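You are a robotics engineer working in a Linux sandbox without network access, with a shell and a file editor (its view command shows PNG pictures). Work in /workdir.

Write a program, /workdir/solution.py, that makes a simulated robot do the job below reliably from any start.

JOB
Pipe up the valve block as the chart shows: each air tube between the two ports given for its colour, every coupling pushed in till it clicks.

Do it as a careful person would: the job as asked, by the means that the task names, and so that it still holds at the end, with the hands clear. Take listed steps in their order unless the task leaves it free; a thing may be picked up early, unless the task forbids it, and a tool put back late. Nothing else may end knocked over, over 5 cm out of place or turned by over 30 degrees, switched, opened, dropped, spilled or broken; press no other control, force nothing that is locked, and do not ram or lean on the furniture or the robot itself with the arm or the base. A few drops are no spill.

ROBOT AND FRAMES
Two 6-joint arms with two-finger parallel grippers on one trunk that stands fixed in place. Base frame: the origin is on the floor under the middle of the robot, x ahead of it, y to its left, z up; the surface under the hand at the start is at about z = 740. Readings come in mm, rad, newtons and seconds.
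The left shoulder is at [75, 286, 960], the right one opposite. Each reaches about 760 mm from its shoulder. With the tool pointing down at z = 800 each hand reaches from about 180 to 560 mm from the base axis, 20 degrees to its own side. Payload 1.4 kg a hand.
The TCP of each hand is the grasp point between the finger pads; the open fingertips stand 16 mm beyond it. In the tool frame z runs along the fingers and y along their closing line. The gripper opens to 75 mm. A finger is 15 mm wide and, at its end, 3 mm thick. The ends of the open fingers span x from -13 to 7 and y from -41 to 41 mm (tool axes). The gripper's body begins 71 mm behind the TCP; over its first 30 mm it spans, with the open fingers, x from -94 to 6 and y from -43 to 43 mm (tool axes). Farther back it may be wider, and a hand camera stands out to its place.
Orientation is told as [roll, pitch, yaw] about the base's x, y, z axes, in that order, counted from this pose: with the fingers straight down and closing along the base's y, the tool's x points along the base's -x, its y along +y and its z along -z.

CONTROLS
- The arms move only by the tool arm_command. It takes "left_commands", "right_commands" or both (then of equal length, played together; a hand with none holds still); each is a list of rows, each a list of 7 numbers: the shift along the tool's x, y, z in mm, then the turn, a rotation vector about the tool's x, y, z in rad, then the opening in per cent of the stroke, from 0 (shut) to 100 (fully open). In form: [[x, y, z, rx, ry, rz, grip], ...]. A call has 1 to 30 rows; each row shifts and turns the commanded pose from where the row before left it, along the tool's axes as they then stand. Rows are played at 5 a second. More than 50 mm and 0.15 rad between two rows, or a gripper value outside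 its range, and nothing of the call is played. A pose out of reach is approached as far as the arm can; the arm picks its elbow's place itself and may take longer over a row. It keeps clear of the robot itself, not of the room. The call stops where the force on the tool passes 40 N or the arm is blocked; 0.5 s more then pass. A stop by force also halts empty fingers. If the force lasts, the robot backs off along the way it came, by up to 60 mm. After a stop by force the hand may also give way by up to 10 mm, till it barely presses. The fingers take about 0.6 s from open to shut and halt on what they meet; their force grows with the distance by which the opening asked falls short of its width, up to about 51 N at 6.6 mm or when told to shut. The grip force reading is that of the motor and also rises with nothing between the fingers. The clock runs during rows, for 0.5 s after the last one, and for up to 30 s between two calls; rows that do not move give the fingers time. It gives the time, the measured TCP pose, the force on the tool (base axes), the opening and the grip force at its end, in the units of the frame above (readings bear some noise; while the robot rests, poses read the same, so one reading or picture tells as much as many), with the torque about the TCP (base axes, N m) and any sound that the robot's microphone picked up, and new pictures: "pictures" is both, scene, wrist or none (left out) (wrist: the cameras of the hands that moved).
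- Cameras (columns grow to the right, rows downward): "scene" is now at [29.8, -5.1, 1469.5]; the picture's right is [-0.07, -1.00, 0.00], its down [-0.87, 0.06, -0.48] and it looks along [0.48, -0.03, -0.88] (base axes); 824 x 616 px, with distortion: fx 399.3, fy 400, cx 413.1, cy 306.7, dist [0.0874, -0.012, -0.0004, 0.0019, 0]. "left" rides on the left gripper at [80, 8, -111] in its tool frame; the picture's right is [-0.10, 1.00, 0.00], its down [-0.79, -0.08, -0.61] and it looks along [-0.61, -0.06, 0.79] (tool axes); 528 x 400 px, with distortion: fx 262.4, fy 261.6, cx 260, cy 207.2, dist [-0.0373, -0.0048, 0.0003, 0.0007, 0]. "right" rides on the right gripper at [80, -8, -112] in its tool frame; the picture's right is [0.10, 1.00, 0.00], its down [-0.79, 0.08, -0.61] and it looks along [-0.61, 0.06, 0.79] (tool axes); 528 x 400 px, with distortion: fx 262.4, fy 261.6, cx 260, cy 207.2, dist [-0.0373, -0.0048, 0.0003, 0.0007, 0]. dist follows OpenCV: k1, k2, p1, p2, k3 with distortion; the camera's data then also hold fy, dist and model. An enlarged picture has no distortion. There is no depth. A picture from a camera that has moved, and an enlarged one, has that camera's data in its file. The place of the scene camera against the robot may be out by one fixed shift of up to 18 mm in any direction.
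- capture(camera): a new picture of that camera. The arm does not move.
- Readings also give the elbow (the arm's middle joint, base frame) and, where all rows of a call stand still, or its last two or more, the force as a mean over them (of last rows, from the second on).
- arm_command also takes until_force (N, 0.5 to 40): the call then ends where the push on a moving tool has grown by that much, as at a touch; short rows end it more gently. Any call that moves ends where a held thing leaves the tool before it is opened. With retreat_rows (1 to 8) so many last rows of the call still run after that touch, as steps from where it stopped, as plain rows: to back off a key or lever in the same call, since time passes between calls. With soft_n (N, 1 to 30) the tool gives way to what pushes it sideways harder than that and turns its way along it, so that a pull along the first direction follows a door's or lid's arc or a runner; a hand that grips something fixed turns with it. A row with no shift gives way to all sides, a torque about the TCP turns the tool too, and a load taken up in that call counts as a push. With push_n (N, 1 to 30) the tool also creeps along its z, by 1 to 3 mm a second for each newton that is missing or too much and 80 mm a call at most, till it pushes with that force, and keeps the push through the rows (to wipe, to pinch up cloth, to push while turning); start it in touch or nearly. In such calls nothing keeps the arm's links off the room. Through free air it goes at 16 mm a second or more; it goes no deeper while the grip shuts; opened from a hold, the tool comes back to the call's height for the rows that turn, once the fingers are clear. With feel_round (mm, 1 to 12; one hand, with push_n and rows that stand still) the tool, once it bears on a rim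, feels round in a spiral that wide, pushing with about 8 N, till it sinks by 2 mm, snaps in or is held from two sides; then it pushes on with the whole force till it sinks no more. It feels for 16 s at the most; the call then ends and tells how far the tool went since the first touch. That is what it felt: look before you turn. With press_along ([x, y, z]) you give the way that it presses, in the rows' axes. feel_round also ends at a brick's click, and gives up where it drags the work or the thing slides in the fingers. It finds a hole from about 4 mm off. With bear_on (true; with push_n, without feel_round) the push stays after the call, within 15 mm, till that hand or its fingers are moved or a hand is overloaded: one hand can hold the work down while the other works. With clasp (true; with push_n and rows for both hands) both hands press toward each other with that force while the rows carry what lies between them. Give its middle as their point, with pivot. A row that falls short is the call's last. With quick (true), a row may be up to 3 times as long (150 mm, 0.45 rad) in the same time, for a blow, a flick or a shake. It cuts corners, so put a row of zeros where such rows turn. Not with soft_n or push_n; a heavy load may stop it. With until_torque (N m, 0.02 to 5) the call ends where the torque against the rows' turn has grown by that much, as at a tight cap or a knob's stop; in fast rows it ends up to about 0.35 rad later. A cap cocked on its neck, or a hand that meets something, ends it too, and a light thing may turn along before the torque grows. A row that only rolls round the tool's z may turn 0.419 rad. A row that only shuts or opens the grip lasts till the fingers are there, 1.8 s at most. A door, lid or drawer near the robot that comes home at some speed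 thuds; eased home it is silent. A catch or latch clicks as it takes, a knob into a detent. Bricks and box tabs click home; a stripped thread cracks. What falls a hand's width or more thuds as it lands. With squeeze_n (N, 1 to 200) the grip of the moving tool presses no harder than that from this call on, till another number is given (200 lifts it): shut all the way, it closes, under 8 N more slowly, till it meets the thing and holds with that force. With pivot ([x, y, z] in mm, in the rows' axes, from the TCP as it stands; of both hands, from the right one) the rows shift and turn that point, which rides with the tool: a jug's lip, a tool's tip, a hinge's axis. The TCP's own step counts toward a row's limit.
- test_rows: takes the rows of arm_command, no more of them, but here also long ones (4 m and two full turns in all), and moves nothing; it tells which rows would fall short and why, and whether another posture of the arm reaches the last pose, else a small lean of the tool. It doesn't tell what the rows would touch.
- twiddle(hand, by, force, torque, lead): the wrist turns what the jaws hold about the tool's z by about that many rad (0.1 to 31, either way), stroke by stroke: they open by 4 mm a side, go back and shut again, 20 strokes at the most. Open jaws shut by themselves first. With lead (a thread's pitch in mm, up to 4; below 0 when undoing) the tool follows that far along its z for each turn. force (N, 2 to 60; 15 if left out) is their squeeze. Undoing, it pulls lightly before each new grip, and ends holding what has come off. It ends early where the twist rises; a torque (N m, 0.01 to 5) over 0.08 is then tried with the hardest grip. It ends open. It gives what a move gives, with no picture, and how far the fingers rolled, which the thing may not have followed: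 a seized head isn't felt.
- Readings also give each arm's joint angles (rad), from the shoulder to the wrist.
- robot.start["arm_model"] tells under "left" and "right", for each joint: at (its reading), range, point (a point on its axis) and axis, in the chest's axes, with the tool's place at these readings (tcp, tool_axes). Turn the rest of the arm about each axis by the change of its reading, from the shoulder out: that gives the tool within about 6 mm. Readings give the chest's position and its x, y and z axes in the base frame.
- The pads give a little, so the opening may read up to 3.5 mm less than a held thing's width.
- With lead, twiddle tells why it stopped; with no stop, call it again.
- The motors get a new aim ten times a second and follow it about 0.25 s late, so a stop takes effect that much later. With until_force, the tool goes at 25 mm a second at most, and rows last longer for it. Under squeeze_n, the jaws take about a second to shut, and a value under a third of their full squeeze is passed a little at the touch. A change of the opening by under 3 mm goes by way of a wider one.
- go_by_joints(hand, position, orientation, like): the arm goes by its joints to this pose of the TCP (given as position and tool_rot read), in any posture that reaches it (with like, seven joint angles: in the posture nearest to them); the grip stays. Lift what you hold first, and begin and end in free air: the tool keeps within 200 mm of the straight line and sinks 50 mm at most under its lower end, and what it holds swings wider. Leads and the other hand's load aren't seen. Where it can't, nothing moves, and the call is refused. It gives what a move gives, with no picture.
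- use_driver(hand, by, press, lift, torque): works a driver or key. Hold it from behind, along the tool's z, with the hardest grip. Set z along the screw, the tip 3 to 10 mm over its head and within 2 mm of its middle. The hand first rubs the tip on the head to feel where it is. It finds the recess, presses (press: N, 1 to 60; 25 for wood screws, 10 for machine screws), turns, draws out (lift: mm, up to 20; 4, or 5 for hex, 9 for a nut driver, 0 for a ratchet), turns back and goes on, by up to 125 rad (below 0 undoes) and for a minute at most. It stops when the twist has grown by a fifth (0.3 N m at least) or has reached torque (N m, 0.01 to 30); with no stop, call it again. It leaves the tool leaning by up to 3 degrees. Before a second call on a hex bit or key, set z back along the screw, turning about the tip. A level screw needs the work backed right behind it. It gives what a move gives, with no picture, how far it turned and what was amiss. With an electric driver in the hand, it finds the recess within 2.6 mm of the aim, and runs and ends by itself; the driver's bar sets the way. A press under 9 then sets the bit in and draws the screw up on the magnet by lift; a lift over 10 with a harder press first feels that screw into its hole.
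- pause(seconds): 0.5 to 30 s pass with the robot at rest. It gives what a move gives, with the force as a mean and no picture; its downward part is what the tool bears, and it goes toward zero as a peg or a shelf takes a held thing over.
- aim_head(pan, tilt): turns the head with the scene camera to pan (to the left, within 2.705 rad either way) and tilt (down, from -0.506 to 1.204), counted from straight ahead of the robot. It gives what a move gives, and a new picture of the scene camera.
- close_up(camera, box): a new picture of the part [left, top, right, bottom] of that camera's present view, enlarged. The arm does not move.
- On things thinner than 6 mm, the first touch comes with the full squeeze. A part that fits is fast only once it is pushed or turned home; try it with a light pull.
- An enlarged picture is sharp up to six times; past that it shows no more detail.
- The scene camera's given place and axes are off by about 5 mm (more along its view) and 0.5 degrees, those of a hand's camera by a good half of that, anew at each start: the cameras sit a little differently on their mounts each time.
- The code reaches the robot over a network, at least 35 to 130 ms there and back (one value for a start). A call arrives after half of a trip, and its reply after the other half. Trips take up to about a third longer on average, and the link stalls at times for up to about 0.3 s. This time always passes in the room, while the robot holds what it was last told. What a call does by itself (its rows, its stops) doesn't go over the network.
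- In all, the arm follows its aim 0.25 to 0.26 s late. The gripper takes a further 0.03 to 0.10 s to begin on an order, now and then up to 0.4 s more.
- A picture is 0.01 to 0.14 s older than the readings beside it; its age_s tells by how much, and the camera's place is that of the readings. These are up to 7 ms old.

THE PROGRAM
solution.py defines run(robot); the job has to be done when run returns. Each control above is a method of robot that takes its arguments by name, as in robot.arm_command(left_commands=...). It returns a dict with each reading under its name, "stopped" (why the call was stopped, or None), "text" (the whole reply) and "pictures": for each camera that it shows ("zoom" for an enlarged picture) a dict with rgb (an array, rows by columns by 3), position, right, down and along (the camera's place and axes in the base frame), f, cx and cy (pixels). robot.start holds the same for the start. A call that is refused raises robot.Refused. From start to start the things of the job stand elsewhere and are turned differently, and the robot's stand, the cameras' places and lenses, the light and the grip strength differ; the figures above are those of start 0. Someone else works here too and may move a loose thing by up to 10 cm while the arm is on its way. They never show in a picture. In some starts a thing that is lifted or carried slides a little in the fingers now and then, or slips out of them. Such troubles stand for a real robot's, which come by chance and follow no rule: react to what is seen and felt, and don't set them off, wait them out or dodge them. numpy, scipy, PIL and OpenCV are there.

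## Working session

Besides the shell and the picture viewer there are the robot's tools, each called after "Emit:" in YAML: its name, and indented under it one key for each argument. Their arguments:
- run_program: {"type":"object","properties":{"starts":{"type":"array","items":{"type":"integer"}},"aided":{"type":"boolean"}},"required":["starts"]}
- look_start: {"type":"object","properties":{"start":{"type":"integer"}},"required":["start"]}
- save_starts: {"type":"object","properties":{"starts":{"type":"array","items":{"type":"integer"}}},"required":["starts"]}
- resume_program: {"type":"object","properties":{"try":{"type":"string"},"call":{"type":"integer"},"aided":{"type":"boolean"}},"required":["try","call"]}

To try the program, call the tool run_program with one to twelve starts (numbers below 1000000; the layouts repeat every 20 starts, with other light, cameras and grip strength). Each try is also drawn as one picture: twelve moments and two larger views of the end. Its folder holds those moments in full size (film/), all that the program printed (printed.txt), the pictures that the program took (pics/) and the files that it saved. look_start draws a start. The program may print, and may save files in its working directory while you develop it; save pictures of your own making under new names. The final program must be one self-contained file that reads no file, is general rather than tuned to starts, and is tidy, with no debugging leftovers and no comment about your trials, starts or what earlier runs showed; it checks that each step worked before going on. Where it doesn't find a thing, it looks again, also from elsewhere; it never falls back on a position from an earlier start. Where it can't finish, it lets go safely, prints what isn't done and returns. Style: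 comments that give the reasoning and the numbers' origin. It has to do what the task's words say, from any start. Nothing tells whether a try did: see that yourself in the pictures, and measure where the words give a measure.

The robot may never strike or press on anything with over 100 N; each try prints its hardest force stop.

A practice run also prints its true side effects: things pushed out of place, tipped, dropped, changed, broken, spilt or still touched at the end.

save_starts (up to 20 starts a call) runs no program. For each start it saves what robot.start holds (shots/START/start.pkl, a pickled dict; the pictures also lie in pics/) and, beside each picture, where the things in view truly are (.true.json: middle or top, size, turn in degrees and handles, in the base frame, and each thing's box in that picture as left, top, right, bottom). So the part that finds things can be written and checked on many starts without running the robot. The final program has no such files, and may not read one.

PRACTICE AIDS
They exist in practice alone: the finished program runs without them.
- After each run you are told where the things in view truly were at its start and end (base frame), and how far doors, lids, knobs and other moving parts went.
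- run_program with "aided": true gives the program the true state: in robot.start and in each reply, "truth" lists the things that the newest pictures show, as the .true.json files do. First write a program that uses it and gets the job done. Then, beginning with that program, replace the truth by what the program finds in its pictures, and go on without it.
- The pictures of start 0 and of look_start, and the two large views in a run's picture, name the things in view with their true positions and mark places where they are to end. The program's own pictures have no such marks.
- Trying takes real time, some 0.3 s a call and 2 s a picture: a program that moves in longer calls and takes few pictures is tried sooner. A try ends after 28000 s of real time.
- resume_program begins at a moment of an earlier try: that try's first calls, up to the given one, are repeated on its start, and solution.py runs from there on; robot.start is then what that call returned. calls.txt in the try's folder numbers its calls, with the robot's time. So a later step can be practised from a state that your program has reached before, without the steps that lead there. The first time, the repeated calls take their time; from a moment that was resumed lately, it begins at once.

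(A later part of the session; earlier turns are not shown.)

```bash
cd /workdir; cat src/2_vision.py
```

```text
# ---------------------------------------------------------------- pictures

def camera_pose(picture):
    axes = np.column_stack([picture["right"], picture["down"], picture["along"]])
    return Pose(np.array(picture["position"], float), turn(rotvec(axes)))


def ramp(values, zero, one):
    return np.clip((values - zero) / (one - zero), 0, 1)


class View:
    """A close-up (these have no distortion) with its camera's pose in the world."""

    def __init__(self, picture, origin, axes):
        self.origin, self.axes = origin, axes
        self.focal = picture["f"]
        self.centre = np.array([picture["cx"], picture["cy"]])
        # The light, pale part of any picture is table, block or chart.  Dividing by it
        # takes out exposure and colour cast.
        rgb = cv2.GaussianBlur(picture["rgb"].astype(np.float32), (0, 0), 0.8)
        sample = rgb[::4, ::4].reshape(-1, 3)
        pale = sample.min(axis=1)
        self.rgb = rgb / np.maximum(np.median(sample[pale >= np.percentile(pale, 60)], axis=0), 1)
        self.hue, self.saturation, self.value = cv2.split(cv2.cvtColor(self.rgb, cv2.COLOR_RGB2HSV))

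    def project(self, points):
        seen = (points - self.origin) @ self.axes
        return seen[..., :2] / np.maximum(seen[..., 2:], 1) * self.focal + self.centre

    def rays(self, pixels):
        flat = (pixels - self.centre) / self.focal
        return unit(np.concatenate([flat, np.ones_like(flat[..., :1])], axis=-1) @ self.axes.T)

    def scale(self, point):
        """Pixels to the mm at a point."""
        return self.focal / np.linalg.norm(point - self.origin)

    def cover(self, solids):
        """A map that is 1 where convex solids, given by their corners, are seen."""
        mask = np.zeros(self.value.shape, np.float32)
        for solid in solids:
            pixels = np.round(self.project(solid)).astype(np.int32)
            cv2.fillConvexPoly(mask, cv2.convexHull(pixels), 1)
        return mask

    def likeness(self, colour):
        """How much each pixel looks like a tube of this colour, from 0 to 1."""
        coloured = ramp(self.saturation * self.value, 0.05, 0.12)  # black parts stay under 0.05
        if HUES[colour] is None:
            return ramp(self.value, 0.5, 0.33) * (1 - coloured)
        # Red, orange, yellow, brass and wood are neighbours; green and blue stand alone.
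        width, paleness = (12, 0.3) if HUES[colour] < 60 else (35, 0.12)
        off = np.abs((self.hue - HUES[colour] + 180) % 360 - 180)
        return (coloured * ramp(off, width, 0.65 * width)
                * ramp(self.saturation, paleness, paleness + 0.2))

    def tint(self, colour):
        """How much of a tube's colour each pixel holds; this mixes evenly across an edge."""
        if HUES[colour] is None:
            return -self.value
        return self.rgb @ np.cos((HUES[colour] - np.array([0, 120, 240])) * DEG).astype(np.float32)

    def edge_directions(self):
        """For each pixel, the square of the direction across its edge, as (real, imaginary).

        Squared, it is the same whichever side is the lighter.  Its size is near 1 for any
        edge that stands out of the grain, as steel on steel must count like black on white.
        """
        image = np.log(cv2.GaussianBlur(self.rgb, (0, 0), 1.1) + 0.15)
        down, right = np.gradient(image, axis=(0, 1))
        squares = (right + 1j * down) ** 2
        edges = squares.mean(axis=2) / (np.abs(squares).mean(axis=2) + 0.012 ** 2)
        return cv2.GaussianBlur(np.dstack([edges.real, edges.imag]).astype(np.float32), (0, 0), 1)

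    def brass(self):
        """How much redder than blue each pixel is: about 0 on steel, 0.25 on brass."""
        return (self.rgb[..., 0] - self.rgb[..., 2]) / (self.rgb.sum(axis=2) + 0.3)


def sample(image, pixels, outside=0.0):
    pixels = pixels.astype(np.float32)
    return cv2.remap(image, pixels[..., 0], pixels[..., 1], cv2.INTER_LINEAR, borderValue=outside)


class Camera:
    """One of the cameras, with its lens."""

    def __init__(self, robot, name):
        picture = robot.start["pictures"].get(name) or robot.capture(camera=name)["pictures"][name]
        self.robot, self.name, self.first_picture = robot, name, picture
        self.size = np.array(picture["rgb"].shape[1::-1])
        self.lens = np.array([[picture["f"], 0, picture["cx"]],
                              [0, picture.get("fy", picture["f"]), picture["cy"]], [0, 0, 1]])
        self.distortion = np.array(picture.get("dist", np.zeros(5)), float)

    def look(self, pose, points, margin):
        """A close-up, from the camera's pose, of points with a margin (mm) round them."""
        seen = to_local(pose, np.atleast_2d(points))
        # Beyond the picture's corners the lens model folds back on itself.
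        flat = np.clip(seen / np.maximum(seen[:, 2:], 1), -1.5, 1.5)
        pixels = cv2.projectPoints(flat, np.zeros(3), np.zeros(3), self.lens,
                                   self.distortion)[0][:, 0]
        extent = np.ptp(pixels, axis=0) + 2 * margin * self.lens[0, 0] / seen[:, 2].mean()
        half = self.size * np.clip((extent / self.size).max(), 1 / 6, 0.95) / 2
        middle = np.clip((pixels.min(axis=0) + pixels.max(axis=0)) / 2, half, self.size - half)
        box = [int(round(edge)) for edge in (*(middle - half), *(middle + half))]
        picture = self.robot.close_up(camera=self.name, box=box)["pictures"]["zoom"]
        return View(picture, *pose)


# ---------------------------------------------------------------- rows of twelve

def blobs(mask, smallest, largest):
    """The middles of the compact patches whose width in pixels lies within the limits."""
    _, _, stats, middles = cv2.connectedComponentsWithStats(mask.astype(np.uint8))
    width, height = stats[1:, cv2.CC_STAT_WIDTH], stats[1:, cv2.CC_STAT_HEIGHT]
    return middles[1:][(width >= smallest) & (width <= largest) & (height <= 1.7 * width)
                       & (height >= 0.3 * width)]


def match_row(pixels, leftward, least):
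    """Pick out of stray marks the row that is spaced like the ports: {port index: pixel}.

    The uneven spacing tells which mark is which port even where some are hidden.
    """
    lines = set()
    for a, b in combinations(range(len(pixels)), 2):
        span = pixels[b] - pixels[a]
        off = np.abs((pixels - pixels[a]) @ unit(np.array([-span[1], span[0]])))
        on_line = np.flatnonzero(off < 1 + 0.006 * np.linalg.norm(span))
        if len(on_line) >= least:
            lines.add(tuple(on_line))
    triples = PORT_LEFT[list(combinations(range(12), 3))]
    best, best_score = {}, 0
    for line in sorted(lines, key=len, reverse=True)[:12]:
        marks = pixels[list(line)]
        marks = marks[np.argsort(-marks @ leftward)]
        along = (marks - marks[0]) @ unit(marks[-1] - marks[0])
        middle = len(marks) // 2
        for anchors in ((0, middle, -1), (1, middle - 1, -2), (2, middle, -1), (0, middle - 1, -3)):
            # Three marks fix the perspective along the row: along = (a y + b) / (c y + 1).
            at = np.broadcast_to(along[list(anchors)], triples.shape)
            system = np.stack([triples, np.ones_like(triples), -at * triples], axis=-1)
            a, b, c = (np.linalg.pinv(system) @ at[..., None]).transpose(1, 0, 2)
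            expected = (a * PORT_LEFT + b) / np.maximum(c * PORT_LEFT + 1, 0.1)
            miss = np.abs(expected[..., None] - along) / np.abs(a[..., None])
            scores = np.clip(1 - (miss.min(axis=2) / 3) ** 2, 0, 1).sum(axis=1)
            pick = scores.argmax()
            if scores[pick] > best_score:
                best_score = scores[pick]
                best = {i: marks[m.argmin()] for i, m in enumerate(miss[pick]) if m.min() < 3}
    return best if len(best) >= least else {}


def find_port_row(view, near, leftward, least):
    scale = view.scale(near)
    brass = cv2.GaussianBlur(view.brass(), (0, 0), scale)
    # The polished front mirrors coloured things; only what is as small as a port counts.
    brass = cv2.morphologyEx(brass, cv2.MORPH_TOPHAT, np.ones((1, int(24 * scale))))
    leftward = unit(view.project(near + leftward) - view.project(near))
    rows = [match_row(blobs(brass > bar, 9 * scale, 21 * scale), leftward, least)
            for bar in (0.06, 0.04, 0.025)]
    return max(rows, key=len)


def place_row(view, row, near, scale):
    """The middle and the heading of a level row; its known length gives the distance."""
    indices, pixels = list(row), np.array(list(row.values()))

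    def misses(x):
        marks = x[:3] + np.outer(scale * PORT_LEFT[indices], level(x[3] + np.pi / 2))
        return (view.project(marks) - pixels).ravel()

    x = least_squares(misses, [*near, 0], loss="soft_l1", f_scale=0.5, x_scale=[1, 1, 1, 0.005]).x
    return x[:3], x[3]


def find_chart_row(view, near):
    """The chart's dots: black, and thicker than any of its lines and most strokes of type."""
    scale = view.scale(near)
    depth = cv2.distanceTransform((view.value < 0.55).astype(np.uint8), cv2.DIST_L2, 5)
    leftward = np.array([-1.0, 0.0])
    for radius in (4.5, 4.0, 5.0, 3.5):
        core = cv2.dilate((depth > radius * scale).astype(np.uint8), np.ones((5, 5)))
        row = match_row(blobs(core, 5, 5 + 10 * scale), leftward, 12)
        if row:
            return row
    return {}


def read_chart(view, row):
    """{colour: its two ports}, from the line that hangs from each dot; empty if unclear.

    The chart draws the ports in the order in which they stand on the block.
    """
    maps = {colour: view.likeness(colour) for colour in HUES}
    right = (row[11] - row[0]) / np.ptp(PORT_LEFT)
    down = np.array([-right[1], right[0]])
    patch = np.array([[x * right + y * down for x in range(-9, 10)] for y in range(15, 27)])
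    wanted = {}
    for index in range(12):
        # A line crosses every row of the patch; the thin frame round the dots only one or two.
        widths = {colour: np.median(sample(image, row[index] + patch).sum(axis=1))
                  for colour, image in maps.items()}
        colour = max(widths, key=widths.get)
        if widths[colour] > 1.5:
            wanted.setdefault(colour, []).append(index)
    complete = len(wanted) == len(HUES) and all(len(ports) == 2 for ports in wanted.values())
    return wanted if complete else {}


# ---------------------------------------------------------------- fitting outlines

def fit_outline(view, place, outline, sigma, scale, reach):
    """Move a model till its outline lies on the picture's edges.

    place(x, points) puts model points into the view's frame; x has the prior 0 +- sigma.
    outline(x) gives the model points to use, their normals in the picture and a function
    that rates edges along these.  The search narrows from reach (mm) to a pixel or two.
    Returns x and, for each point, whether it ended on an edge.
    """
    x, sigma = np.zeros(len(sigma)), np.array(sigma, float)
    finest = max(1.2, 0.22 * scale)
    for width in (*np.geomspace(max(reach * scale, finest), finest, 6), finest, finest):
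        points, normals, rate = outline(x)
        if len(points) < 8:
            return x, np.zeros(1, bool)
        pixels = view.project(place(x, points))
        steps = np.arange(-np.ceil(2 * width) - 4, np.ceil(2 * width) + 4.1, 0.5)
        strength = rate(pixels[:, None] + steps[:, None] * normals[:, None])
        peaks = (strength >= np.roll(strength, 1, 1)) & (strength >= np.roll(strength, -1, 1))
        best = (peaks * strength * np.exp(-0.5 * (steps / width) ** 2)).argmax(axis=1)
        offsets = steps[best]
        trust = np.minimum(strength[np.arange(len(best)), best], 1) * (np.abs(offsets) < 2 * width)
        slopes = np.column_stack([
            ((view.project(place(x + 0.01 * nudge, points)) - pixels) * normals).sum(axis=1) * 100
            for nudge in np.diag(sigma)])
        change = np.zeros(len(x))
        for _ in range(4):
            # Neighbouring points err together, so each counts as less exact than it looks.
            weights = trust / (1 + ((offsets - slopes @ change) / (0.6 * width)) ** 2) / width ** 2
            change = np.linalg.solve((slopes.T * weights) @ slopes + np.eye(len(x)),
                                     (slopes.T * weights) @ offsets - x / sigma)
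        x += change * sigma
    return x, (trust > 0.4) & (np.abs(offsets - slopes @ change) < 1.2 * finest)


def rise(profiles, pixels):
    """The change of profiles (two samples to the pixel) over so many pixels either way."""
    return np.roll(profiles, -2 * pixels, axis=1) - np.roll(profiles, 2 * pixels, axis=1)


def normals_of(tangents, outward):
    normals = unit(np.column_stack([-tangents[:, 1], tangents[:, 0]]) + 1e-9)
    return normals * np.where((normals * outward).sum(axis=1) < 0, -1, 1)[:, None]


def fit_coupling(view, colour, guess, sigma, hidden=None):
    """Refine a lying coupling's axis; returns it and the share of its edges that is seen.

    sigma: how far it may be from the guess, as (ahead, left, up, pitch, yaw).
    """
    frame = frame_along(guess.ahead)
    shell = rings(SLEEVE + BODY)
    tint = view.tint(colour)
    eye = (view.origin - guess.point) @ frame
    angles = np.arctan2(eye[1], eye[2]) + np.linspace(-1.0, 1.0, 16)
    # Two edges cross it: the seam of sleeve and body, and the rim of the cone at its rear.
    # That rim shows only from low behind, where the body's top glints and the cone is dark.
    arcs = [np.column_stack([np.full(16, ahead), radius * np.sin(angles), radius * np.cos(angles)])
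            for ahead, radius in ((BODY[0], BODY[3]) if unit(eye)[0] < -0.9 else (BODY[0],))]

    def place(x, points):
        return guess.point + (x[:3] + points @ turn([0, x[3], x[4]]).T) @ frame.T

    def outline(x):
        pixels = view.project(place(x, shell))
        hull = cv2.convexHull(pixels.astype(np.float32), returnPoints=False)[:, 0]
        hull = np.append(hull, hull[0])
        sides = np.diff(pixels[hull], axis=0)
        run = np.append(0, np.cumsum(np.linalg.norm(sides, axis=1)))
        even = (np.arange(90) + 0.5) / 90 * run[-1]
        points = np.column_stack([np.interp(even, run, shell[hull, k]) for k in range(3)])
        normals = normals_of(sides[np.searchsorted(run, even) - 1],
                             view.project(place(x, points)) - pixels.mean(axis=0))
        kinds = np.where(points[:, 0] > BODY[0][0], "steel", "body")
        for arc, kind in zip(arcs, ("seam", "rim")):
            pixels = view.project(place(x, arc))
            forward = view.project(place(x, arc + [1, 0, 0])) - pixels
            points, kinds = np.vstack([points, arc]), np.append(kinds, [kind] * len(arc))
            normals = np.vstack([normals, normals_of(np.gradient(pixels, axis=0), forward)])
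        seen = points[:, 0] > BODY[3][0] - 0.5  # the cone is hollow, and the tube hides its end
        if hidden is not None:
            # The underside of the body's rear end is nearer to the camera than the fingers.
            seen &= ((sample(hidden, view.project(place(x, points))[None], 1.0)[0] == 0)
                     | ((points[:, 0] < -4) & (points[:, 2] < -1)))
        kinds = kinds[seen, None]

        def rate(profiles):
            value = sample(view.value, profiles)
            brighter = rise(value, 1) / (value + 0.2)
            paler = -rise(sample(tint, profiles), 1) / (value + 0.2)
            edge = np.select([kinds == "steel", kinds == "rim", kinds == "seam"],
                             [np.abs(brighter) - paler.clip(0) * (HUES[colour] is not None),
                              brighter, paler + 0.3 * np.abs(brighter)], paler + 0.3 * brighter)
            return np.sqrt(edge.clip(0) / 0.15) * (np.roll(value, -5, axis=1) > 0)

        return points[seen], normals[seen], rate

    x, on_edge = fit_outline(view, place, outline, sigma, view.scale(guess.point), 1.5)
    point, ahead = place(x, np.array([[0.0, 0, 0], [1, 0, 0]]))
    return Axis(point, ahead - point, guess.roll), on_edge.mean()


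def fit_held_coupling(view, usual, up):
    """Find how a coupling sits in the fingers; returns its axis and a score of up to 1.

    From behind it is a stack of like arcs, and a fit that starts from a guess may settle on
    the wrong ones.  So every way in which it can sit between the pads is tried.
    """
    top = np.linspace(-0.9, 0.9, 14)
    underside = np.pi + top + 0.4 * np.sign(top)  # either side of the tube, which hangs down
    # Arcs as (ahead, weight, angles).  Edges: the cone's end and rim, the start of the ribs,
    # the seam and the sleeve's front.  The weights under 0 are for the plain parts between.
    arcs = ((-14, 0.6, 1.6 * top), (-10, -0.4, top), (-6.5, 1, top), (-6.5, 1.2, underside),
            (-3.7, 0.5, top), (0, -0.5, top), (4, -0.5, top), (13, 1, top), (16.4, -0.6, top),
            (20, 1, top))
    ahead, weights, angles = np.hstack([np.broadcast_arrays(*arc) for arc in arcs])
    radii = np.interp(ahead, *np.transpose(SLEEVE + BODY)[:, ::-1])
    aside, above = radii * np.sin(angles), radii * np.cos(angles)
    frame, edges = frame_along(usual.ahead, up), view.edge_directions()

    def pixels(*coordinates):
        return view.project(usual.point + np.stack(coordinates, axis=-1) @ frame.T)

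    along = unit(pixels(ahead, aside + 0.01 * above, above - 0.01 * aside)
                 - pixels(ahead, aside, above))
    across = (along @ [1j, -1]) ** 2 * weights / weights.clip(0).sum()

    def search(middle, steps, counts):
        grid = np.meshgrid(*(np.arange(-count, count + 1) for count in counts))
        seats = middle + np.stack(grid, axis=-1).reshape(-1, 5) * steps
        scores = []
        for batch in np.array_split(seats, 10):
            forth, left, high, pitch, yaw = batch.T[..., None]
            seen = sample(edges, pixels(forth + ahead * np.cos(pitch) - above * np.sin(pitch),
                                        left + aside + ahead * yaw,
                                        high + ahead * np.sin(pitch) + above * np.cos(pitch)))
            scores.extend(seen[..., 0] @ across.real + seen[..., 1] @ across.imag)
        oddness = ((seats / (2.5, 0.4, 2.5, 8 * DEG, DEG)) ** 2).sum(axis=1)
        best = np.argmax(scores - 0.0075 * oddness)
        return seats[best], scores[best]

    # A seat is (ahead, left, up, pitch, yaw).  A coarse step moves no edge by over 3 pixels.
    seat, _ = search((0, 0, 0, 6 * DEG, 0), (2.5, 0.4, 0.2, 0.8 * DEG, 0), (2, 1, 28, 25, 0))
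    seat, score = search(seat, (0.7, 0.15, 0.12, 0.3 * DEG, 0.5 * DEG), (3, 3, 6, 3, 2))
    return Axis(usual.point + frame @ seat[:3], frame @ turn([0, -seat[3], seat[4]])[:, 0]), score


def hexagon_edges():
    """Points on both edges of a port's brass ring, and the ways out of the brass there."""
    points, outward = [], []
    for flat, way in zip(HEXAGON_FLATS, (-1, 1)):
        for angle in np.arange(6) * np.pi / 3:
            normal = np.array([0, np.cos(angle), np.sin(angle)])
            for along in np.linspace(-0.45, 0.45, 6):
                points.append(flat * (normal + along * np.cross([1, 0, 0], normal)))
                outward.append(way * normal)
    return np.array(points), np.array(outward)


def fit_ports(view, guesses, frame, hidden):
    """Refine where ports are that stand within 10 mm of the guesses, all shifted alike.

    Returns, for each, its middle and the share of its edges that is seen.
    """
    edges, outward = hexagon_edges()
    brass = view.brass()

    # First the common shift, by brass inside the edges and none outside.
    shifts = np.mgrid[0:1, -10:10.1:0.5, -10:10.1:0.5].reshape(3, -1).T
    votes = np.zeros(len(shifts))
    for guess in guesses:
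        inner, outer = (view.project(guess + (shifts[:, None] + edges + way * outward) @ frame.T)
                        for way in (-0.9, 0.9))
        seen = sample(hidden, inner, 1.0) + sample(hidden, outer, 1.0) == 0
        votes += (np.clip(sample(brass, inner) - sample(brass, outer), -0.1, 0.1) * seen).sum(1)

    def fit(guess):
        def place(x, points):
            return guess + (x + points) @ frame.T

        def rate(profiles):
            return np.sqrt(np.maximum(-rise(sample(brass, profiles), 1), 0) / 0.08)

        def outline(x):
            pixels = view.project(place(x, edges))
            normals = normals_of(view.project(place(x, edges + np.cross([1, 0, 0], outward)))
                                 - pixels, view.project(place(x, edges + outward)) - pixels)
            seen = sample(hidden, pixels[None], 1.0)[0] == 0
            return edges[seen], normals[seen], rate

        x, on_edge = fit_outline(view, place, outline, (6, 3, 3), view.scale(guess), 1.0)
        return place(x, np.zeros(3)), on_edge.sum() / len(edges)

    return [fit(guess + frame @ shifts[votes.argmax()]) for guess in guesses]


# ---------------------------------------------------------------- couplings on the table

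def table_grid(low, high, height):
    """World points, 1 mm apart; rows run along x, columns along y."""
    x, y = np.meshgrid(np.arange(low[0], high[0]), np.arange(low[1], high[1]), indexing="ij")
    return np.stack([x, y, np.full(x.shape, height)], axis=-1).astype(float)


def coupling_pattern(heading, sight):
    """A matched filter for a lying coupling, as a camera looking along sight maps it."""
    def shadow(profile):
        points = rings(profile, 12) @ frame_along(level(heading)).T
        flat = points[:, :2] - np.outer(points[:, 2], sight[:2] / sight[2])
        mask = np.zeros((81, 81), np.uint8)
        corners = np.round((flat[:, ::-1] + 40) * 16).astype(np.int32)
        return cv2.fillConvexPoly(mask, cv2.convexHull(corners), 1, shift=4)

    body = shadow([(ahead, radius - 1) for ahead, radius in BODY])
    tube = shadow(((-14, 1), (-27, 1))) & ~body
    beside = shadow(((19, 12), (-24, 12))) & ~shadow([(ahead, radius + 1) for ahead, radius in BODY])
    beside &= ~shadow(((-14, 3), (-30, 5)))
    return (0.8 * body / body.sum() + 0.2 * tube / max(tube.sum(), 1)
            - 1.0 * beside / beside.sum()).astype(np.float32)


def best_apart(found):
    """Of (score, axis) pairs, best first, those that are not a better one seen again."""
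    kept = []
    for score, axis in sorted(found, key=lambda pair: -pair[0]):
        if all(np.linalg.norm(axis.point - other.point) > 12 for _, other in kept):
            kept.append((score, axis))
    return kept


def spot_couplings(view, colour, low, high, headings, hidden, count):
    """The likeliest places of lying couplings within a rectangle of the table, best first."""
    grid = table_grid(np.asarray(low) - 30, np.asarray(high) + 30, LYING_Z)
    plan = sample(view.likeness(colour) * (1 - hidden), view.project(grid))
    # Only where the colour is wider than a tube is the filter worth trying.
    width = cv2.blur(plan, (11, 11))[30:-30, 30:-30]
    padded = cv2.copyMakeBorder(plan, 25, 25, 25, 25, cv2.BORDER_CONSTANT)
    width *= cv2.blur(plan, (61, 61))[30:-30, 30:-30] < 0.7
    found = []
    while width.max() > 0.55 and len(found) < 60:
        row, column = np.unravel_index(width.argmax(), width.shape)
        width[max(row - 14, 0):row + 15, max(column - 14, 0):column + 15] = 0
        middle = grid[row + 30, column + 30]
        patch = padded[row:row + 111, column:column + 111]
        scores = np.array([cv2.matchTemplate(patch, coupling_pattern(heading, middle - view.origin),
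                                             cv2.TM_CCORR) for heading in headings])
        best, dx, dy = np.unravel_index(scores.argmax(), scores.shape)
        found.append((scores.max(), Axis(middle + [dx - 15, dy - 15, 0], level(headings[best]))))
    return [spot for spot in best_apart(found) if spot[0] > 0.3][:count]


def tube_points(view, colour, low, high, hidden):
    """Where a colour lies within a rectangle of the table, as points 2 mm apart."""
    grid = table_grid(low, high, TABLE_Z + TUBE_RADIUS)[::2, ::2]
    return grid[sample(view.likeness(colour) * (1 - hidden), view.project(grid)) > 0.4]


def lengths_along(points, end):
    """How far along the tube each of its points is from an end; infinite for strays."""
    tree = cKDTree(np.vstack([end, points]))
    # Steps of 20 mm bridge a coupling lying across, but not the two legs of the tube's bend.
    steps = tree.sparse_distance_matrix(tree, 20, output_type="coo_matrix")
    return dijkstra(steps, indices=0)[1:]


def tube_axis(points, lengths, index):
    """The tube's middle line at one of its points, pointing to where the lengths count from."""
    distances = np.linalg.norm(points - points[index], axis=1)
    stretch = points[distances < 16] - points[distances < 16].mean(axis=0)
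    along = np.linalg.svd(stretch)[2][0]
    way = -1 if stretch @ along @ lengths[distances < 16] > 0 else 1
    return Axis(points[distances < 7].mean(axis=0), level(heading_of(way * along)))


def tube_shift(seen, known, window):
    """The shift, within a window (mm), that lays known points of a tube on those now seen.

    Returns it with the share of the seen points that it explains.
    """
    steps = np.linspace(-window, window, 31)
    shifts = np.array(list(product(steps, steps, [0])))
    misses = cKDTree(known).query(seen - shifts[:, None], distance_upper_bound=6)[0].clip(0, 6)
    # A straight stretch fits anywhere along itself; then the least shift is the likeliest.
    best = (misses.mean(axis=1) + 0.01 * np.linalg.norm(shifts, axis=1)).argmin()
    return shifts[best], (misses[best] < 3).mean()
```

```bash
cd /workdir; cat dev/build.sh dev/debug.py dev/sub.py dev/mkresume.py dev/flow.py dev/lg.sh; cat dev/depth.py; ls runs | tail -30
```

```text
cd /workdir
cat src/1_head.py src/2_vision.py src/3_arm.py src/4_job.py > dev/vis.py
cp dev/vis.py solution.py
[ "$1" = final ] || cat dev/debug.py >> solution.py
python -c "import ast;ast.parse(open('solution.py').read())"

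# ======================= DEV ONLY
import pickle as _pk, time as _t, traceback as _tb
np.set_printoptions(precision=1,suppress=True,linewidth=200)
_D={'n':0,'call':0,'clock':0,'log':open('log.txt','w'),'rec':[]}
def _log(*a): print(f"[{_D['call']} {_D['clock']:.0f}s]",*a,file=_D['log'],flush=True)
_print=print
def print(*a,**k):
    if 'file' not in k: _log('##',*a)
    if 'file' in k or 'clicked into' not in str(a[0]): _print(*a,**k)
    if 'file' not in k and 'clicked into' not in str(a[0]) and 'Not done' not in a[0]:
        _D['n']+=1
        if _D['n']>=14: raise _Abort
class _Abort(Exception): pass
def _ax(a): return f"{a.point} h{heading_of(a.ahead)/DEG:.1f} p{np.arcsin(a.ahead[2])/DEG:.1f} r{a.roll/DEG:.0f}"
class _R:
    def __init__(s,r): s._r=r;s.start=r.start;s.Refused=r.Refused
    def __getattr__(s,n):
        f=getattr(s._r,n)
        def g(**k):
            r=f(**k);_D['call']+=1;_D['clock']=r.get('clock') or _D['clock'];_D['last']=r
            if r.get('heard') or r.get('stopped'): _log('HEARD',r.get('heard'),'STOP',r.get('stopped'))
            return r
        return g
def _wrap(o,name,after=None,before=None):
    f=o[name] if isinstance(o,dict) else getattr(o,name)
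    def g(*a,**k):
        b=before(*a,**k) if before else None
        r=f(*a,**k)
        if after: after(r,b,*a,**k)
        return r
    if isinstance(o,dict): o[name]=g
    else: setattr(o,name,g)
def _vinit(r,b,v,picture,origin,axes):
    v.n=_D['call'];v.im=None
    _pk.dump(dict(jpg=cv2.imencode('.png',picture['rgb'])[1],f=picture['f'],cx=picture['cx'],cy=picture['cy'],origin=origin,axes=axes),open(f'v{v.n:04d}.pkl','wb')) if False else None
    _D['rec'].append(('view',v.n,origin,axes,picture['f'],picture['cx'],picture['cy'],np.array(picture['position']),cv2.imencode('.jpg',picture['rgb'],[1,96,cv2.IMWRITE_JPEG_SAMPLING_FACTOR,cv2.IMWRITE_JPEG_SAMPLING_FACTOR_444])[1]))
_wrap(View,'__init__',_vinit)
def _fc(r,b,view,colour,guess,sigma,hidden=None):
    _D['colour']=colour;_D['rec'].append(('coupling',view.n,colour,tuple(guess),UP,tuple(r[0]),r[1]))
def _fh(r,b,view,usual,up):
    _fc(r,b,view,_D['colour'],usual,0);F=frame_along(usual.ahead,up)
    _log('  held',(r[0].point-usual.point)@F,'yaw,pitch',(r[0].ahead@F)[1:]/DEG,'tip',(shifted(r[0],30).point-shifted(usual,30).point)@F,round(float(r[1]),2))
_wrap(globals(),'fit_held_coupling',_fh)
_wrap(Job,'draw_back',lambda r,b,*a:_log('  draw_back',r))
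_wrap(globals(),'fit_coupling',_fc)
def _fp(r,b,view,guesses,frame,hidden):
    _log('  ports',[f"{(s-g)@frame}{q:.2f}" for (s,q),g in zip(r,guesses)])
    _D['rec'].append(('ports',view.n,guesses,frame,r))
_wrap(globals(),'fit_ports',_fp)
_wrap(Arm,'look',lambda r,b,a,*k:_D['rec'].append(('hand',r[0].n,a.side,tuple(a.pose),a.gap)))
def _learn(r,b,a,*k,**kw):
    s,R=a.pose.position-a.read.position,a.pose.axes@a.read.axes.T
    _log('  learn',a.side,'moved',a.pose.position-b.position,rotvec(a.pose.axes@b.axes.T)/DEG,'err',s,rotvec(R)/DEG)
_wrap(Arm,'learn',_learn,lambda a,*k,**kw:a.pose)
_wrap(Misreading,'learn',lambda r,b,m,j,si:_D['rec'].append(('learn',_D['call'],id(m),j,None,None,si)))
_wrap(Arm,'locate_camera',lambda r,b,a,v:_log('mount',a.side,r,a.mount.position-b),lambda a,v:a.mount.position)
_wrap(Arm,'settle',lambda r,b,a,g,t,ahead=0,**k:_log('  settle',_D['call']-b,(shifted(a.place,ahead).point-shifted(g,ahead).point)@frame_along(g.ahead),'lag',(a.lag*1e3).round().astype(int)),lambda *a,**k:_D['call'])
_wrap(Arm,'press',lambda r,b,a,g,f:_log('  press',max(f,key=abs),'tip',_D['job'].block.local(shifted(a.place,PIN_TIP).point)-_D['job'].block.local(g.point)*[0,1,1],_ax(a.place).split(']')[1],'F',_D['last'][a.side+'_ft_force'],a.gap))
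_wrap(Arm,'set_opening',lambda r,b,a,o,**k:_log('  opening',o,a.gap,_D['last'][a.side+'_gripper_force'],_ax(a.place)))
_wrap(Bench,'find_fixtures',lambda r,b,j:(_D.update(job=j),_log('block',j.block.middle,round(heading_of(j.block.inward)/DEG,1),j.eye_error,'chart',j.chart.middle,round(heading_of(j.chart.inward)/DEG))))
def _sv(r,b,j,c,views):
    _log('survey',c,[_ax(a)+f' L{j.block.local(a.point)[:2]}' for a in r.couplings],len(r.points))
    _D['rec'].append(('survey',_D['call'],c,set(j.plugged),[tuple(a) for a in r.couplings],r.points,r.clutter.data))
_wrap(Bench,'survey',_sv)
_wrap(Bench,'check_plugs',lambda r,b,j:_log('check_plugs lost',b-j.plugged),lambda j:set(j.plugged))
def _ch(r,b,j,t):
    _log('plan',r and (type(r).__name__,r[0].side,_ax(r[1])+f' t{np.arcsin(r.held.ahead[2])/DEG:.0f}',PORT_NAMES[r.port] if isinstance(r,Plugging) else _ax(r.rest) if isinstance(r,Turning) else f'tips L{j.block.local(r.laying[0].point)} {_ax(r.laying[-1])}'),f'{_t.process_time()-b:.1f}s')
    if r: _D['rec']+=[('marks',_D['call']-k,r[1].point[None]) for k in (0,1)]
_wrap(Job,'choose',_ch,lambda *a:_t.process_time())
def _share(): return [x for x in _D['rec'] if x[0]=='coupling' and x[1]==_D['call']]
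_wrap(Job,'sight_coupling',lambda r,b,j,a,c,g,w:_log('  sight',_ax(r),'d',(r.point-g.point)@frame_along(g.ahead),[round(float(x[-1]),2) for x in _share()]))
def _mh(r,b,j,a,*k):
    F=frame_along(HAND_AHEAD,HAND_UP);d=a.held.ahead@F
    _log('  held',(a.held.point-GRIP.point)@F,'yaw,pitch',d[1:]/DEG,'tip',(shifted(a.held,30).point-shifted(GRIP,30).point)@F,[round(float(x[-1]),2) for x in _share()],a.gap)
_wrap(globals(),'tube_shift',lambda r,b,s,k,w:(_log('  tube shift',r[0],round(r[1],2),len(s)),_D['rec'].append(('marks',_D['call'],(k+r[0])[::5]))))
_wrap(Arm,'touch_down',lambda r,b,a,g:_log('  touch',round(r-TABLE_Z,1),(a.place.point-g.point)@frame_along(level(heading_of(g.ahead))),_D['call']-b),lambda *a:_D['call'])
_wrap(Job,'put_down',lambda r,b,j,t,p:_log('  put down',p.arm.gap,_ax(p.arm.place)))
def _pl(a,ps):
    b=_D['call']
    try: _play(a,ps)
    finally: _D['rec'].append(('play',_D['call'],a.side,np.array(ps[-1]),a.joints,a.lag,_D['last'].get(a.side+'_ft_force'),a.gap,tuple(a.place)))
_play=Arm.play;Arm.play=_pl
def _js(r,b,j,*k): _D['J']=j
_wrap(Job,'__init__',_js)
_run=run
def run(robot):
    try: _run(_R(robot))
    except _Abort: pass
    except Exception: _log(_tb.format_exc());raise
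    finally:
        if 'job' in _D: _D['rec'].append(('bench',-1,[(f.middle,heading_of(f.inward)) for f in (_D['job'].block,_D['job'].chart)],_D['job'].wanted,[(a.misreading.state,tuple(a.mount)) for a in _D['J'].arms]))
        _pk.dump(_D['rec'],open('rec.pkl','wb'))
        _print('plugged',len(_D['job'].plugged) if 'job' in _D else None,'cpu',round(_t.process_time()))
def sub(path,pairs):
    s=open(path).read()
    for a,b in pairs:
        if isinstance(a,tuple):
            i=s.index(a[0]);j=s.index(a[1],i) if a[1] else len(s);s=s[:i]+b+s[j:]
        else:
            assert a in s,a;s=s.replace(a,b)
    open(path,'w').write(s)
# usage: mkresume.py RUN body.py  -> solution.py that restores the bench and arms' state of that run's end
import sys,pickle,numpy as np,os
rec=pickle.load(open(f'runs/{sys.argv[1]}/rec.pkl','rb'))[-1]
os.system('sh dev/build.sh')
st=dict(fx=[(m.tolist(),float(h)) for m,h in rec[2]],wanted=rec[3],arms=[(s.tolist(),m[0].tolist(),m[1].tolist()) for s,m in rec[4]])
import re
e=[l for l in open(f'runs/{sys.argv[1]}/log.txt') if '] block' in l][0];st['eye']=[float(x) for x in re.findall(r'\[([^\]]*)\]',e)[2].split()]
open('solution.py','a').write(f'''
_S={st!r}
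def _restore(j):
    b=j.bench;_D['job']=b;b.block=j.block=Fixture(*_S['fx'][0],BLOCK_BOXES);b.chart=Fixture(*_S['fx'][1],CHART_BOXES);b.wanted=_S['wanted'];j.planner=Planner(b,j.arms)
    b.eye_error=np.array(_S['eye']);b.eye=camera_pose(b.robot.capture(camera="scene")["pictures"]["scene"])
    for a,(s,p,x) in zip(j.arms,_S['arms']):
        a.misreading.state=np.array(s);a.misreading.covariance*=0.1;a.mount=Pose(np.array(p),np.array(x));a.opening=APPROACH_GAP
'''+open(sys.argv[2]).read())
import sys,re,glob
for pat in sys.argv[1:]:
  for d in sorted(glob.glob('/workdir/runs/'+pat)):
    print('\n==',d.split('/')[-1],end='');last=None
    for l in open(d+'/log.txt'):
        n=l[1:].split()[0] if l[0]=='[' else ''
        if '] survey' in l:
            c=l.split()[3]
            print('\n'+c if c!=last else '|',n,*[f'{float(h):.0f}°({float(a):.0f},{float(b):.0f})' for h,a,b in re.findall(r'h(\S+) p\S+ r\S+ L\[\s*([-\d.]+)\s+([-\d.]+)',l)],end=' ');last=c
        elif '] plan' in l: print('>'+''.join(x[0] for x in re.findall(r"'(\w+)'",l)),end=' ')
        elif '##' in l and 'clicked into' not in l and 'Not done' not in l: print('!'+n,l.split(':',1)[-1].strip().replace('the ','')[:42],end=' ')
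        elif 'thud' in l: print('THUD',end=' ')
print()
# lg.sh run from to [pattern]
awk -v a=$2 -v b=$3 '{n=substr($1,2)+0; if(n>=a&&n<=b) print}' /workdir/runs/$1/log.txt | grep -E "${4:-.}" | sed -E 's/ +/ /g; s/\[ /[/g; s/ \]/]/g; s/^\[([0-9]+) [0-9]+s\]/\1/' | cut -c1-170
from ov import *
from vis import *
np.set_printoptions(precision=1,linewidth=220)
for d in sorted(glob.glob('/workdir/runs/'+sys.argv[1])):
    R=Run(os.path.basename(d));n=max(r[1] for r in R.rec if r[0]=='view');v=R.view(n);B=Fixture(*R.rec[-1][2][0],())
    out=np.zeros(12);q=np.zeros(12)
    for c,ps in R.rec[-1][3].items():
        for p in ps:
            g=shifted(Axis(B.port(p),B.inward),-21)
            a,q[p]=fit_coupling(v,c,g,(3,1,0.1,0.01,0.03))
            a,q[p]=fit_coupling(v,c,a,(3,1,0.1,0.01,0.03))
            out[p]=(a.point-g.point)@B.inward
    print(os.path.basename(d),round(np.median(out),1),out-np.median(out),q.min().round(2))
024_start10
024_start3
025_start1
026_start1
027_start1
028_start1
029_start21
029_start30
030_start21
030_start3
030_start30
031_start0
031_start2
031_start3
031_start5
031_start7
031_start9
032_start11
032_start12
032_start13
032_start14
032_start15
032_start4
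032_start6
032_start8
033_start13
034_start8
035_start8
036_start8
037_start8
```

```bash
cd /workdir; python dev/flow.py '032*'
```

```text
== 032_start11
green 34 -112°(-131,249) -110°(-179,266) >Cl | 64 -25°(-75,94) -23°(-112,23) >Pl4 | 100 22°(-73,86) >PlC 
yellow 136 61°(-162,-213) 60°(-119,-239) >Cr | 167 21°(-107,-71) 17°(-80,-119) >Pr3 | 202 -67°(-67,-95) >PrD 
blue 237 -83°(-87,182) -83°(-137,177) >Cl | 270 -21°(-70,270) -24°(-106,222) >Pl1 | 305 51°(-62,247) >PlB 
orange 342 100°(8,-279) 98°(-42,-286) >Cr | 376 29°(-73,-236) 29°(-93,-189) >Pr6 | 410 -36°(-68,-218) >PrE 
black 446 -122°(49,345) -120°(94,325) >Cl | 475 -30°(-100,236) -34°(-74,274) >Pl2 | 512 50°(-69,246) >PlA 
red 547 112°(-184,-354) 113°(-141,-337) >Cr | 579 23°(-92,-239) 26°(-72,-302) >Pr5 | 612 -59°(-77,-254) >PrF 
== 032_start12
green 34 -119°(-141,352) -117°(-97,329) >Cl | 64 -40°(-67,113) -34°(-110,48) >Pr4 | 99 25°(-66,99) >PlC 
yellow 135 74°(-53,-268) 71°(-5,-282) >Cr | 166 41°(-99,-84) 41°(-61,-132) >Pr3 | 200 -37°(-58,-111) >PrD 
blue 235 -102°(-98,231) -105°(-49,221) >Cl | 264 -46°(-112,288) -49°(-69,330) >Pl1 | 298 59°(-65,296) >PlB 
orange 333 102°(20,-351) 103°(69,-342) >Cr | 363 41°(-95,-200) 44°(-66,-229) >Pr6 | 396 -34°(-64,-207) >PrE 
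black 431 -92°(-18,285) -85°(34,285) >Cl | 461 -41°(-102,246) -41°(-60,298) >Pl2 | 500 53°(-66,248) >PlA 
red 535 93°(-140,-357) 91°(-92,-355) >Cr | 563 42°(-97,-255) 42°(-59,-307) >Pr5 | 597 -58°(-67,-256) >PrF 
== 032_start13
green 36 -109°(-170,354) -110°(-122,338) >Cl | 68 -43°(-116,118) -30°(-95,30) >Pr4 | 103 33°(-108,117) >PlC 
yellow 139 77°(-49,-345) 76°(-1,-358) >Cr | 169 31°(-76,-85) 20°(-85,-64) >Pr3 | 206 -28°(-72,-72) >PrD 
blue 240 -111°(-8,277) -110°(-55,294) >Cl | 273 -25°(-69,236) -26°(-89,173) >Pl1 | 309 35°(-64,223) >PlB 
orange 344 110°(-12,-175) 98°(-62,-181) >Cr | 374 23°(-104,-159) 28°(-78,-215) >Pr6 | 408 -32°(-76,-201) >PrE 
black 443 -87°(166,308) -86°(115,306) >Cl | 474 -33°(-80,255) -33°(-107,220) >Pl2 !484 coupling is not in fingers | 489 -33°(-79,256) -30°(-104,216) >Pl2 | 523 68°(-93,178) >PlA !542 coupling is not in fingers | 548 78°(-77,150) >PrA 
red 585 59°(-92,-251) 59°(-134,-225) >Cr | 618 26°(-73,-301) 26°(-96,-239) >Pr5 | 656 -61°(-78,-249) >PrF 
== 032_start14
green 34 -81°(15,296) -81°(-34,288) >Cl | 65 -30°(-61,114) -38°(-96,49) >Pl4 | 101 30°(-59,101) >PlC 
yellow 136 83°(-129,-195) 82°(-80,-201) >Cr | 168 36°(-101,-68) 36°(-68,-113) >Pl3 | 206 -32°(-65,-94) >PrD 
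blue 240 -85°(-119,232) -85°(-69,237) >Cl | 269 -37°(-64,336) -39°(-105,280) >Pl1 | 306 61°(-67,292) >PlB 
orange 341 101°(74,-310) 101°(26,-323) >Cr | 371 36°(-66,-222) 35°(-90,-183) >Pr6 | 409 -32°(-63,-202) >PrE 
black 444 -97°(120,305) -98°(71,315) >Cl | 474 -30°(-97,251) -39°(-68,287) >Pl2 | 511 58°(-66,248) >PlA 
red 547 95°(-31,-294) 94°(-80,-301) >Cr | 576 38°(-99,-264) 37°(-64,-318) >Pr5 | 612 -61°(-74,-256) >PrF 
== 032_start15
green 34 -103°(-109,288) -104°(-158,300) >Cl | 65 -25°(-96,35) -27°(-69,102) >Pl4 | 100 28°(-65,89) >PlC 
yellow 133 52°(-48,-225) 53°(-88,-194) >Pr3 | 176 -41°(-31,-183) >PrD 
blue 212 -63°(-50,267) -62°(-10,294) >Cl | 241 -42°(-119,185) -42°(-78,229) >Pl1 | 275 31°(-74,210) >PlB 
orange 316 62°(56,-334) 61°(100,-360) >Cr | 346 27°(-90,-248) 30°(-73,-286) >Pr6 | 383 -50°(-66,-261) >PrE 
black 422 -90°(40,305) -90°(90,305) >Cl | 453 -28°(-98,242) -27°(-68,284) >Pl2 | 488 59°(-68,242) >PlA 
red 523 -165°(-192,-223) 153°(-157,-69) >Tr | 542 -10°(-85,-241) -126°(-180,-231) >Pl5 | 583 -22°(-92,-195) >PrF 
== 032_start4
green 34 -120°(-115,326) -117°(-159,350) >Cl | 65 -16°(-131,51) -29°(-103,118) >Pl4 | 102 39°(-96,106) >PlC 
yellow 137 102°(-15,-259) 100°(-65,-268) >Cr | 167 13°(-128,-70) 29°(-104,-127) >Pr3 | 201 -44°(-97,-113) >PrD 
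blue 237 -120°(1,267) -120°(-42,290) >Cl | 268 -26°(-124,190) -27°(-80,217) >Pl1 | 303 29°(-77,200) >PlB 
orange 338 66°(102,-297) 69°(57,-277) >Cr | 369 27°(-70,-89) 32°(-89,-46) >PrE | 404 53°(-88,-52) >Pr6 
black 440 -102°(80,320) -105°(34,332) >Cl | 470 -30°(-72,262) -23°(-90,223) >Pl2 | 509 57°(-65,236) >PlA 
red 544 85°(-62,-172) 84°(-112,-167) >Cr | 573 25°(-91,-243) 27°(-76,-303) >Pr5 | 608 -57°(-84,-254) >PrF 
== 032_start6
green 34 -114°(-181,212) -113°(-135,193) >Cl | 66 -30°(-66,102) -27°(-105,40) >Pr4 | 101 22°(-63,91) >PlC 
yellow 138 72°(-30,-222) 73°(-77,-206) >Cr | 168 34°(-107,-57) 22°(-63,-109) >Pr3 | 202 -32°(-60,-92) >PrD 
blue 237 -91°(-50,268) -91°(-1,268) >Cl | 268 -42°(-111,178) -37°(-68,235) >Pl1 | 302 33°(-64,219) >PlB 
orange 335 90°(18,-339) 92°(-31,-340) >Cr | 369 31°(-91,-190) 30°(-67,-244) >Pr6 | 405 -37°(-63,-226) >PrE 
black 440 -63°(57,337) >Cl | 470 -33°(-78,339) -29°(-88,243) >Pl2 | 506 46°(-78,206) >PlA 
red 542 106°(-125,-317) 103°(-165,-334) >Cr | 572 30°(-93,-244) 30°(-66,-301) >Pr5 | 607 -60°(-71,-256) >PrF 
== 032_start8
green 34 -104°(-188,277) -111°(-137,273) >Cl | 65 -31°(-106,36) -34°(-76,102) >Pr4 | 100 26°(-73,89) >PlC 
yellow 136 100°(-53,-197) 100°(-102,-206) >Cr | 166 28°(-67,-120) 28°(-91,-69) >Pr3 | 201 -35°(-63,-103) >PrD 
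blue 237 -90°(-125,198) -90°(-175,196) >Cl | 267 -56°(-151,186) -66°(-98,222) >Cl | 298 -50°(-125,12) -34°(-67,92) >PlB | 341 -64°(-122,15) >Pl1 !351 coupling sits badly in fingers | 357 -64°(-90,62) >Pl1 
orange 392 124°(82,-281) 126°(130,-253) >Cr !420 tube is not in fingers | 425 132°(149,-262) 115°(96,-284) >Cr !447 tube is not in fingers | 452 130°(161,-264) 126°(101,-288) >Cr !473 tube is not in fingers | 478 130°(162,-265) 126°(102,-289) >Cr !501 tube is not in fingers | 506 133°(167,-266) >Cr | 536 32°(-116,-174) 37°(-63,-213) >Pr6 
black 574 -85°(-72,181) -81°(-28,186) >Cl | 604 -27°(-98,241) -32°(-66,309) >Pl2 | 644 55°(-78,249) >PlA 
red 679 73°(-158,-332) 73°(-205,-318) >Cr | 709 30°(-87,-262) 28°(-68,-323) >Pr5 | 744 -62°(-79,-255) >PrF 
orange 780 -24°(-62,-198) >PrE 
```

```bash
cd /workdir; sh dev/lg.sh 032_start13 480 700 'survey|plan|##|HEARD|opening|put down|press'; cat dev/ov.py
```

```text
483 opening 0.0 12.4 51.9 [392. 166.5 746.9] h-32.3 p-0.8 r0
484 ## black: the coupling is not in the fingers
485 opening 26.0 25.9 0.0 [390.6 167.6 803.4] h-32.2 p-1.0 r-0
489 survey black ['[420.3 206.3 747.] h-33.1 p-0.0 r0 L[-79.4 255.5]', '[395.4 167.1 747.] h-29.7 p0.0 r0 L[-104.5 216.5]'] 3224
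489 plan ('Plugging', 'left', '[420.3 206.3 747.] h-33.1 p-0.0 r0 t40', '2') 0.3s
496 opening 0.0 12.4 51.7 [418.5 203.3 745.4] h-32.8 p-0.8 r0
515 press 6 tip [5.8 0.9 1.2] h0.6 p0.3 r0 F [-3.8, -1.7, -0.7] 12.4
516 HEARD snap STOP None
516 press 22 tip [10.4 -1. -0.1] h0.4 p0.0 r-0 F [-0.7, 0.7, 0.2] 12.4
517 press -6 tip [7.4 -4.5 -1.1] h-0.3 p-0.7 r-0 F [6.2, -0.9, -0.7] 12.4
518 press -3 tip [9.9 -2. 0.1] h0.2 p-0.2 r0 F [2.1, -1.7, -1.6] 12.4
518 ## black: clicked into port 2
519 opening 26.0 26.5 0.0 [482. 7.4 781.2] h0.3 p-0.3 r0
523 survey black ['[407.1 128.8 747.] h67.5 p-0.0 r0 L[-93.2 178.1]'] 3116
523 plan ('Plugging', 'left', '[407.1 128.8 747.] h67.5 p-0.0 r7 t40', 'A') 0.0s
541 opening 0.0 12.4 48.5 [406.5 129.2 748.5] h67.6 p1.8 r6
542 ## black: the coupling is not in the fingers
543 put down 2.2 [424.7 166.3 750.1] h68.0 p-2.9 r-3
544 opening 26.0 26.2 1.0 [417.1 171.1 747.] h68.1 p-2.7 r-2
548 survey black ['[423.6 101.4 747.] h77.5 p-0.1 r0 L[-76.8 150.5]'] 3119
548 plan ('Plugging', 'right', '[423.6 101.4 747.] h77.5 p-0.1 r0 t40', 'A') 0.1s
557 opening 0.0 12.4 51.9 [422. 99.2 746.5] h73.4 p-2.9 r0
577 press 6 tip [6.9 -1.3 1.1] h0.3 p0.6 r14 F [-2.4, 4.1, 0.9] 12.4
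578 HEARD snap STOP None
578 press 22 tip [8.1 1.2 -0.1] h0.4 p0.3 r14 F [-2.3, -4.3, -0.6] 12.4
579 press -6 tip [4.2 4.3 -0.8] h1.2 p-0.3 r14 F [4.5, 1.6, 1.1] 12.4
580 press -3 tip [9.7 0.2 0.5] h0.5 p0.4 r14 F [0.5, 2.4, 0.8] 12.4
580 ## black: clicked into port A
581 opening 26.0 26.2 0.1 [479. 170.7 779.2] h0.5 p0.4 r14
585 survey red ['[411.5 -300.5 747.] h58.9 p0.1 r0 L[-91.7 -251.3]', '[368.6 -274.4 747.] h59.2 p-0.1 r0 L[-134.5 -224.9]'] 522
585 plan ('Carrying', 'right', '[314.9 -407.9 742.] h-32.1 p0.0 r0 t0', 'tips L[-47.8 -245.8 158.1] [290. -370.4 768.] h-65.4 p-0.0 r0') 0.4s
607 opening 8.0 9.5 4.0 [309.4 -411.1 738.9] h-32.1 p0.2 r-0
609 opening 0.0 9.5 4.8 [309.6 -411. 738.5] h-32.0 p-0.1 r-0
610 opening 0.0 4.6 8.7 [310. -410.6 738.3] h-32.0 p-0.4 r-0
614 opening 26.0 26.2 0.0 [289.2 -372.2 768.7] h-65.5 p0.2 r0
618 survey red ['[430.5 -350.2 747.] h25.6 p-0.1 r0 L[-73.1 -301.1]', '[407.2 -288.1 747.] h26.1 p-0.1 r0 L[-96. -238.8]'] 545
618 plan ('Plugging', 'right', '[407.2 -288.1 747.] h26.1 p-0.1 r0 t40', '5') 0.3s
629 opening 0.0 12.4 51.8 [404.8 -285.1 745.5] h23.7 p-1.6 r0
648 press 6 tip [6.8 -1.5 1.1] h-0.0 p0.1 r-0 F [-7.9, -1.7, -3.3] 12.4
649 HEARD snap STOP None
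649 press 22 tip [10. 0.9 -0.] h0.3 p0.4 r0 F [0.9, -0.1, -0.9] 12.4
650 press -6 tip [7.5 1.9 -1.7] h0.7 p-0.3 r0 F [6.8, 1.2, -1.1] 12.4
651 press -3 tip [10.2 0. -0.6] h0.2 p0.2 r0 F [-0.5, 0.0, -0.9] 12.4
651 ## red: clicked into port 5
652 opening 26.0 26.5 0.1 [481.8 -105. 780.1] h0.2 p0.3 r0
656 survey red ['[425.5 -298.2 747.] h-61.3 p-0.2 r0 L[-77.8 -249.]'] 398
656 plan ('Plugging', 'right', '[425.5 -298.2 747.] h-61.3 p-0.2 r0 t40', 'F') 0.1s
665 opening 0.0 12.4 51.9 [421. -300. 746.1] h-61.2 p-0.1 r-0
684 press 6 tip [6. -0. 1.3] h0.3 p0.2 r0 F [-6.7, 0.2, -2.3] 12.4
685 HEARD snap STOP None
685 press 22 tip [10. 1.4 -0.2] h0.5 p0.1 r0 F [0.6, 0.8, -0.7] 12.4
686 press -6 tip [8.1 1.1 -1.6] h0.5 p-0.3 r-0 F [3.8, -0.5, 1.9] 12.4
687 press -3 tip [9.9 0.6 -0.3] h0.4 p0.0 r0 F [-1.0, 0.2, -1.0] 12.4
687 ## red: clicked into port F
688 opening 26.0 26.2 0.0 [482.9 -269.4 780.8] h0.3 p-0.0 r-0
from util import *
import vis as S
class Run:
    def __init__(s,name):
        s.d=sorted(glob.glob(f'/workdir/runs/{name}'))[-1];s.rec=pickle.load(open(s.d+'/rec.pkl','rb'));s.js=None
    def get(s,kind,n): return [r for r in s.rec if r[0]==kind and r[1]==n]
    def view(s,n):
        _,_,o,ax,f,cx,cy,pos,*j=s.get('view',n)[0]
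        if j: rgb=cv2.imdecode(j[0],1)
        else:
            s.js=s.js or {p:json.load(open(p)) for p in glob.glob(s.d+'/pics/*zoom.json')}
            p=min(s.js,key=lambda p:abs(s.js[p]['f']-f)+abs(s.js[p]['cx']-cx)+abs(s.js[p]['cy']-cy)+np.abs(s.js[p]['position']-pos).sum()+1e-4*abs(int(os.path.basename(p).split('_')[0])-n));rgb=load(p[:-5])['rgb']
        v=S.View(dict(rgb=rgb,f=f,cx=cx,cy=cy),o,ax);v.n=n;h=s.get('hand',n);v.fingers=None
        if h: v.pose=S.Pose(*h[0][3]);v.gap=h[0][4];v.fingers=v.cover(S.to_world(v.pose,x) for x in S.finger_solids(v.gap,0.3))
        return v
    def draw(s,n,gamma=1):
        n=min((r[1] for r in s.rec if r[0]=="view"),key=lambda k:abs(k-n))
        v=s.view(n);im=(255*(show(v)/255.)**gamma).astype('uint8')
        if v.fingers is not None: cv2.drawContours(im,cv2.findContours(v.fingers.astype('uint8'),0,1)[0],-1,(255,255,0))
        C=s.get('coupling',n)
        for r in C if v.fingers is None else sorted(C,key=lambda r:r[6])[-1:]: draw_coupling(S,im,v,S.Axis(*r[5]))
        for r in s.get('ports',n):
            for p,q in r[4]:
                for u in v.project(p+S.hexagon_edges()[0][::3]@r[3].T): cv2.circle(im,tuple(np.round(u).astype(int)),1,(0,0,255),-1)
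        for r in s.get('marks',n):
            for u in v.project(r[2]): cv2.circle(im,tuple(np.round(u).astype(int)),2,(255,0,255),-1)
        cv2.putText(im,str(n),(5,25),0,.8,(0,255,255),2);return im
if __name__=='__main__':
    os.system('rm -f /tmp/a.png')
    ims=[];cols,w,g=3,528,0.8
    for a in sys.argv[1:]:
        if 'start' in a: R=Run(a)
        elif a[0]=='c': cols=int(a[1:])
        elif a[0]=='w': w=int(a[1:])
        elif a[0]=='g': g=float(a[1:])
        else: ims.append(R.draw(int(a),g))
    cv2.imwrite('/tmp/a.png',mont(ims,min(cols,len(ims)),w))
```

```bash
cd /workdir/dev; python ov.py c3 w560 032_start13 474 489 523 525 548 585
```

```text
(no output)
```

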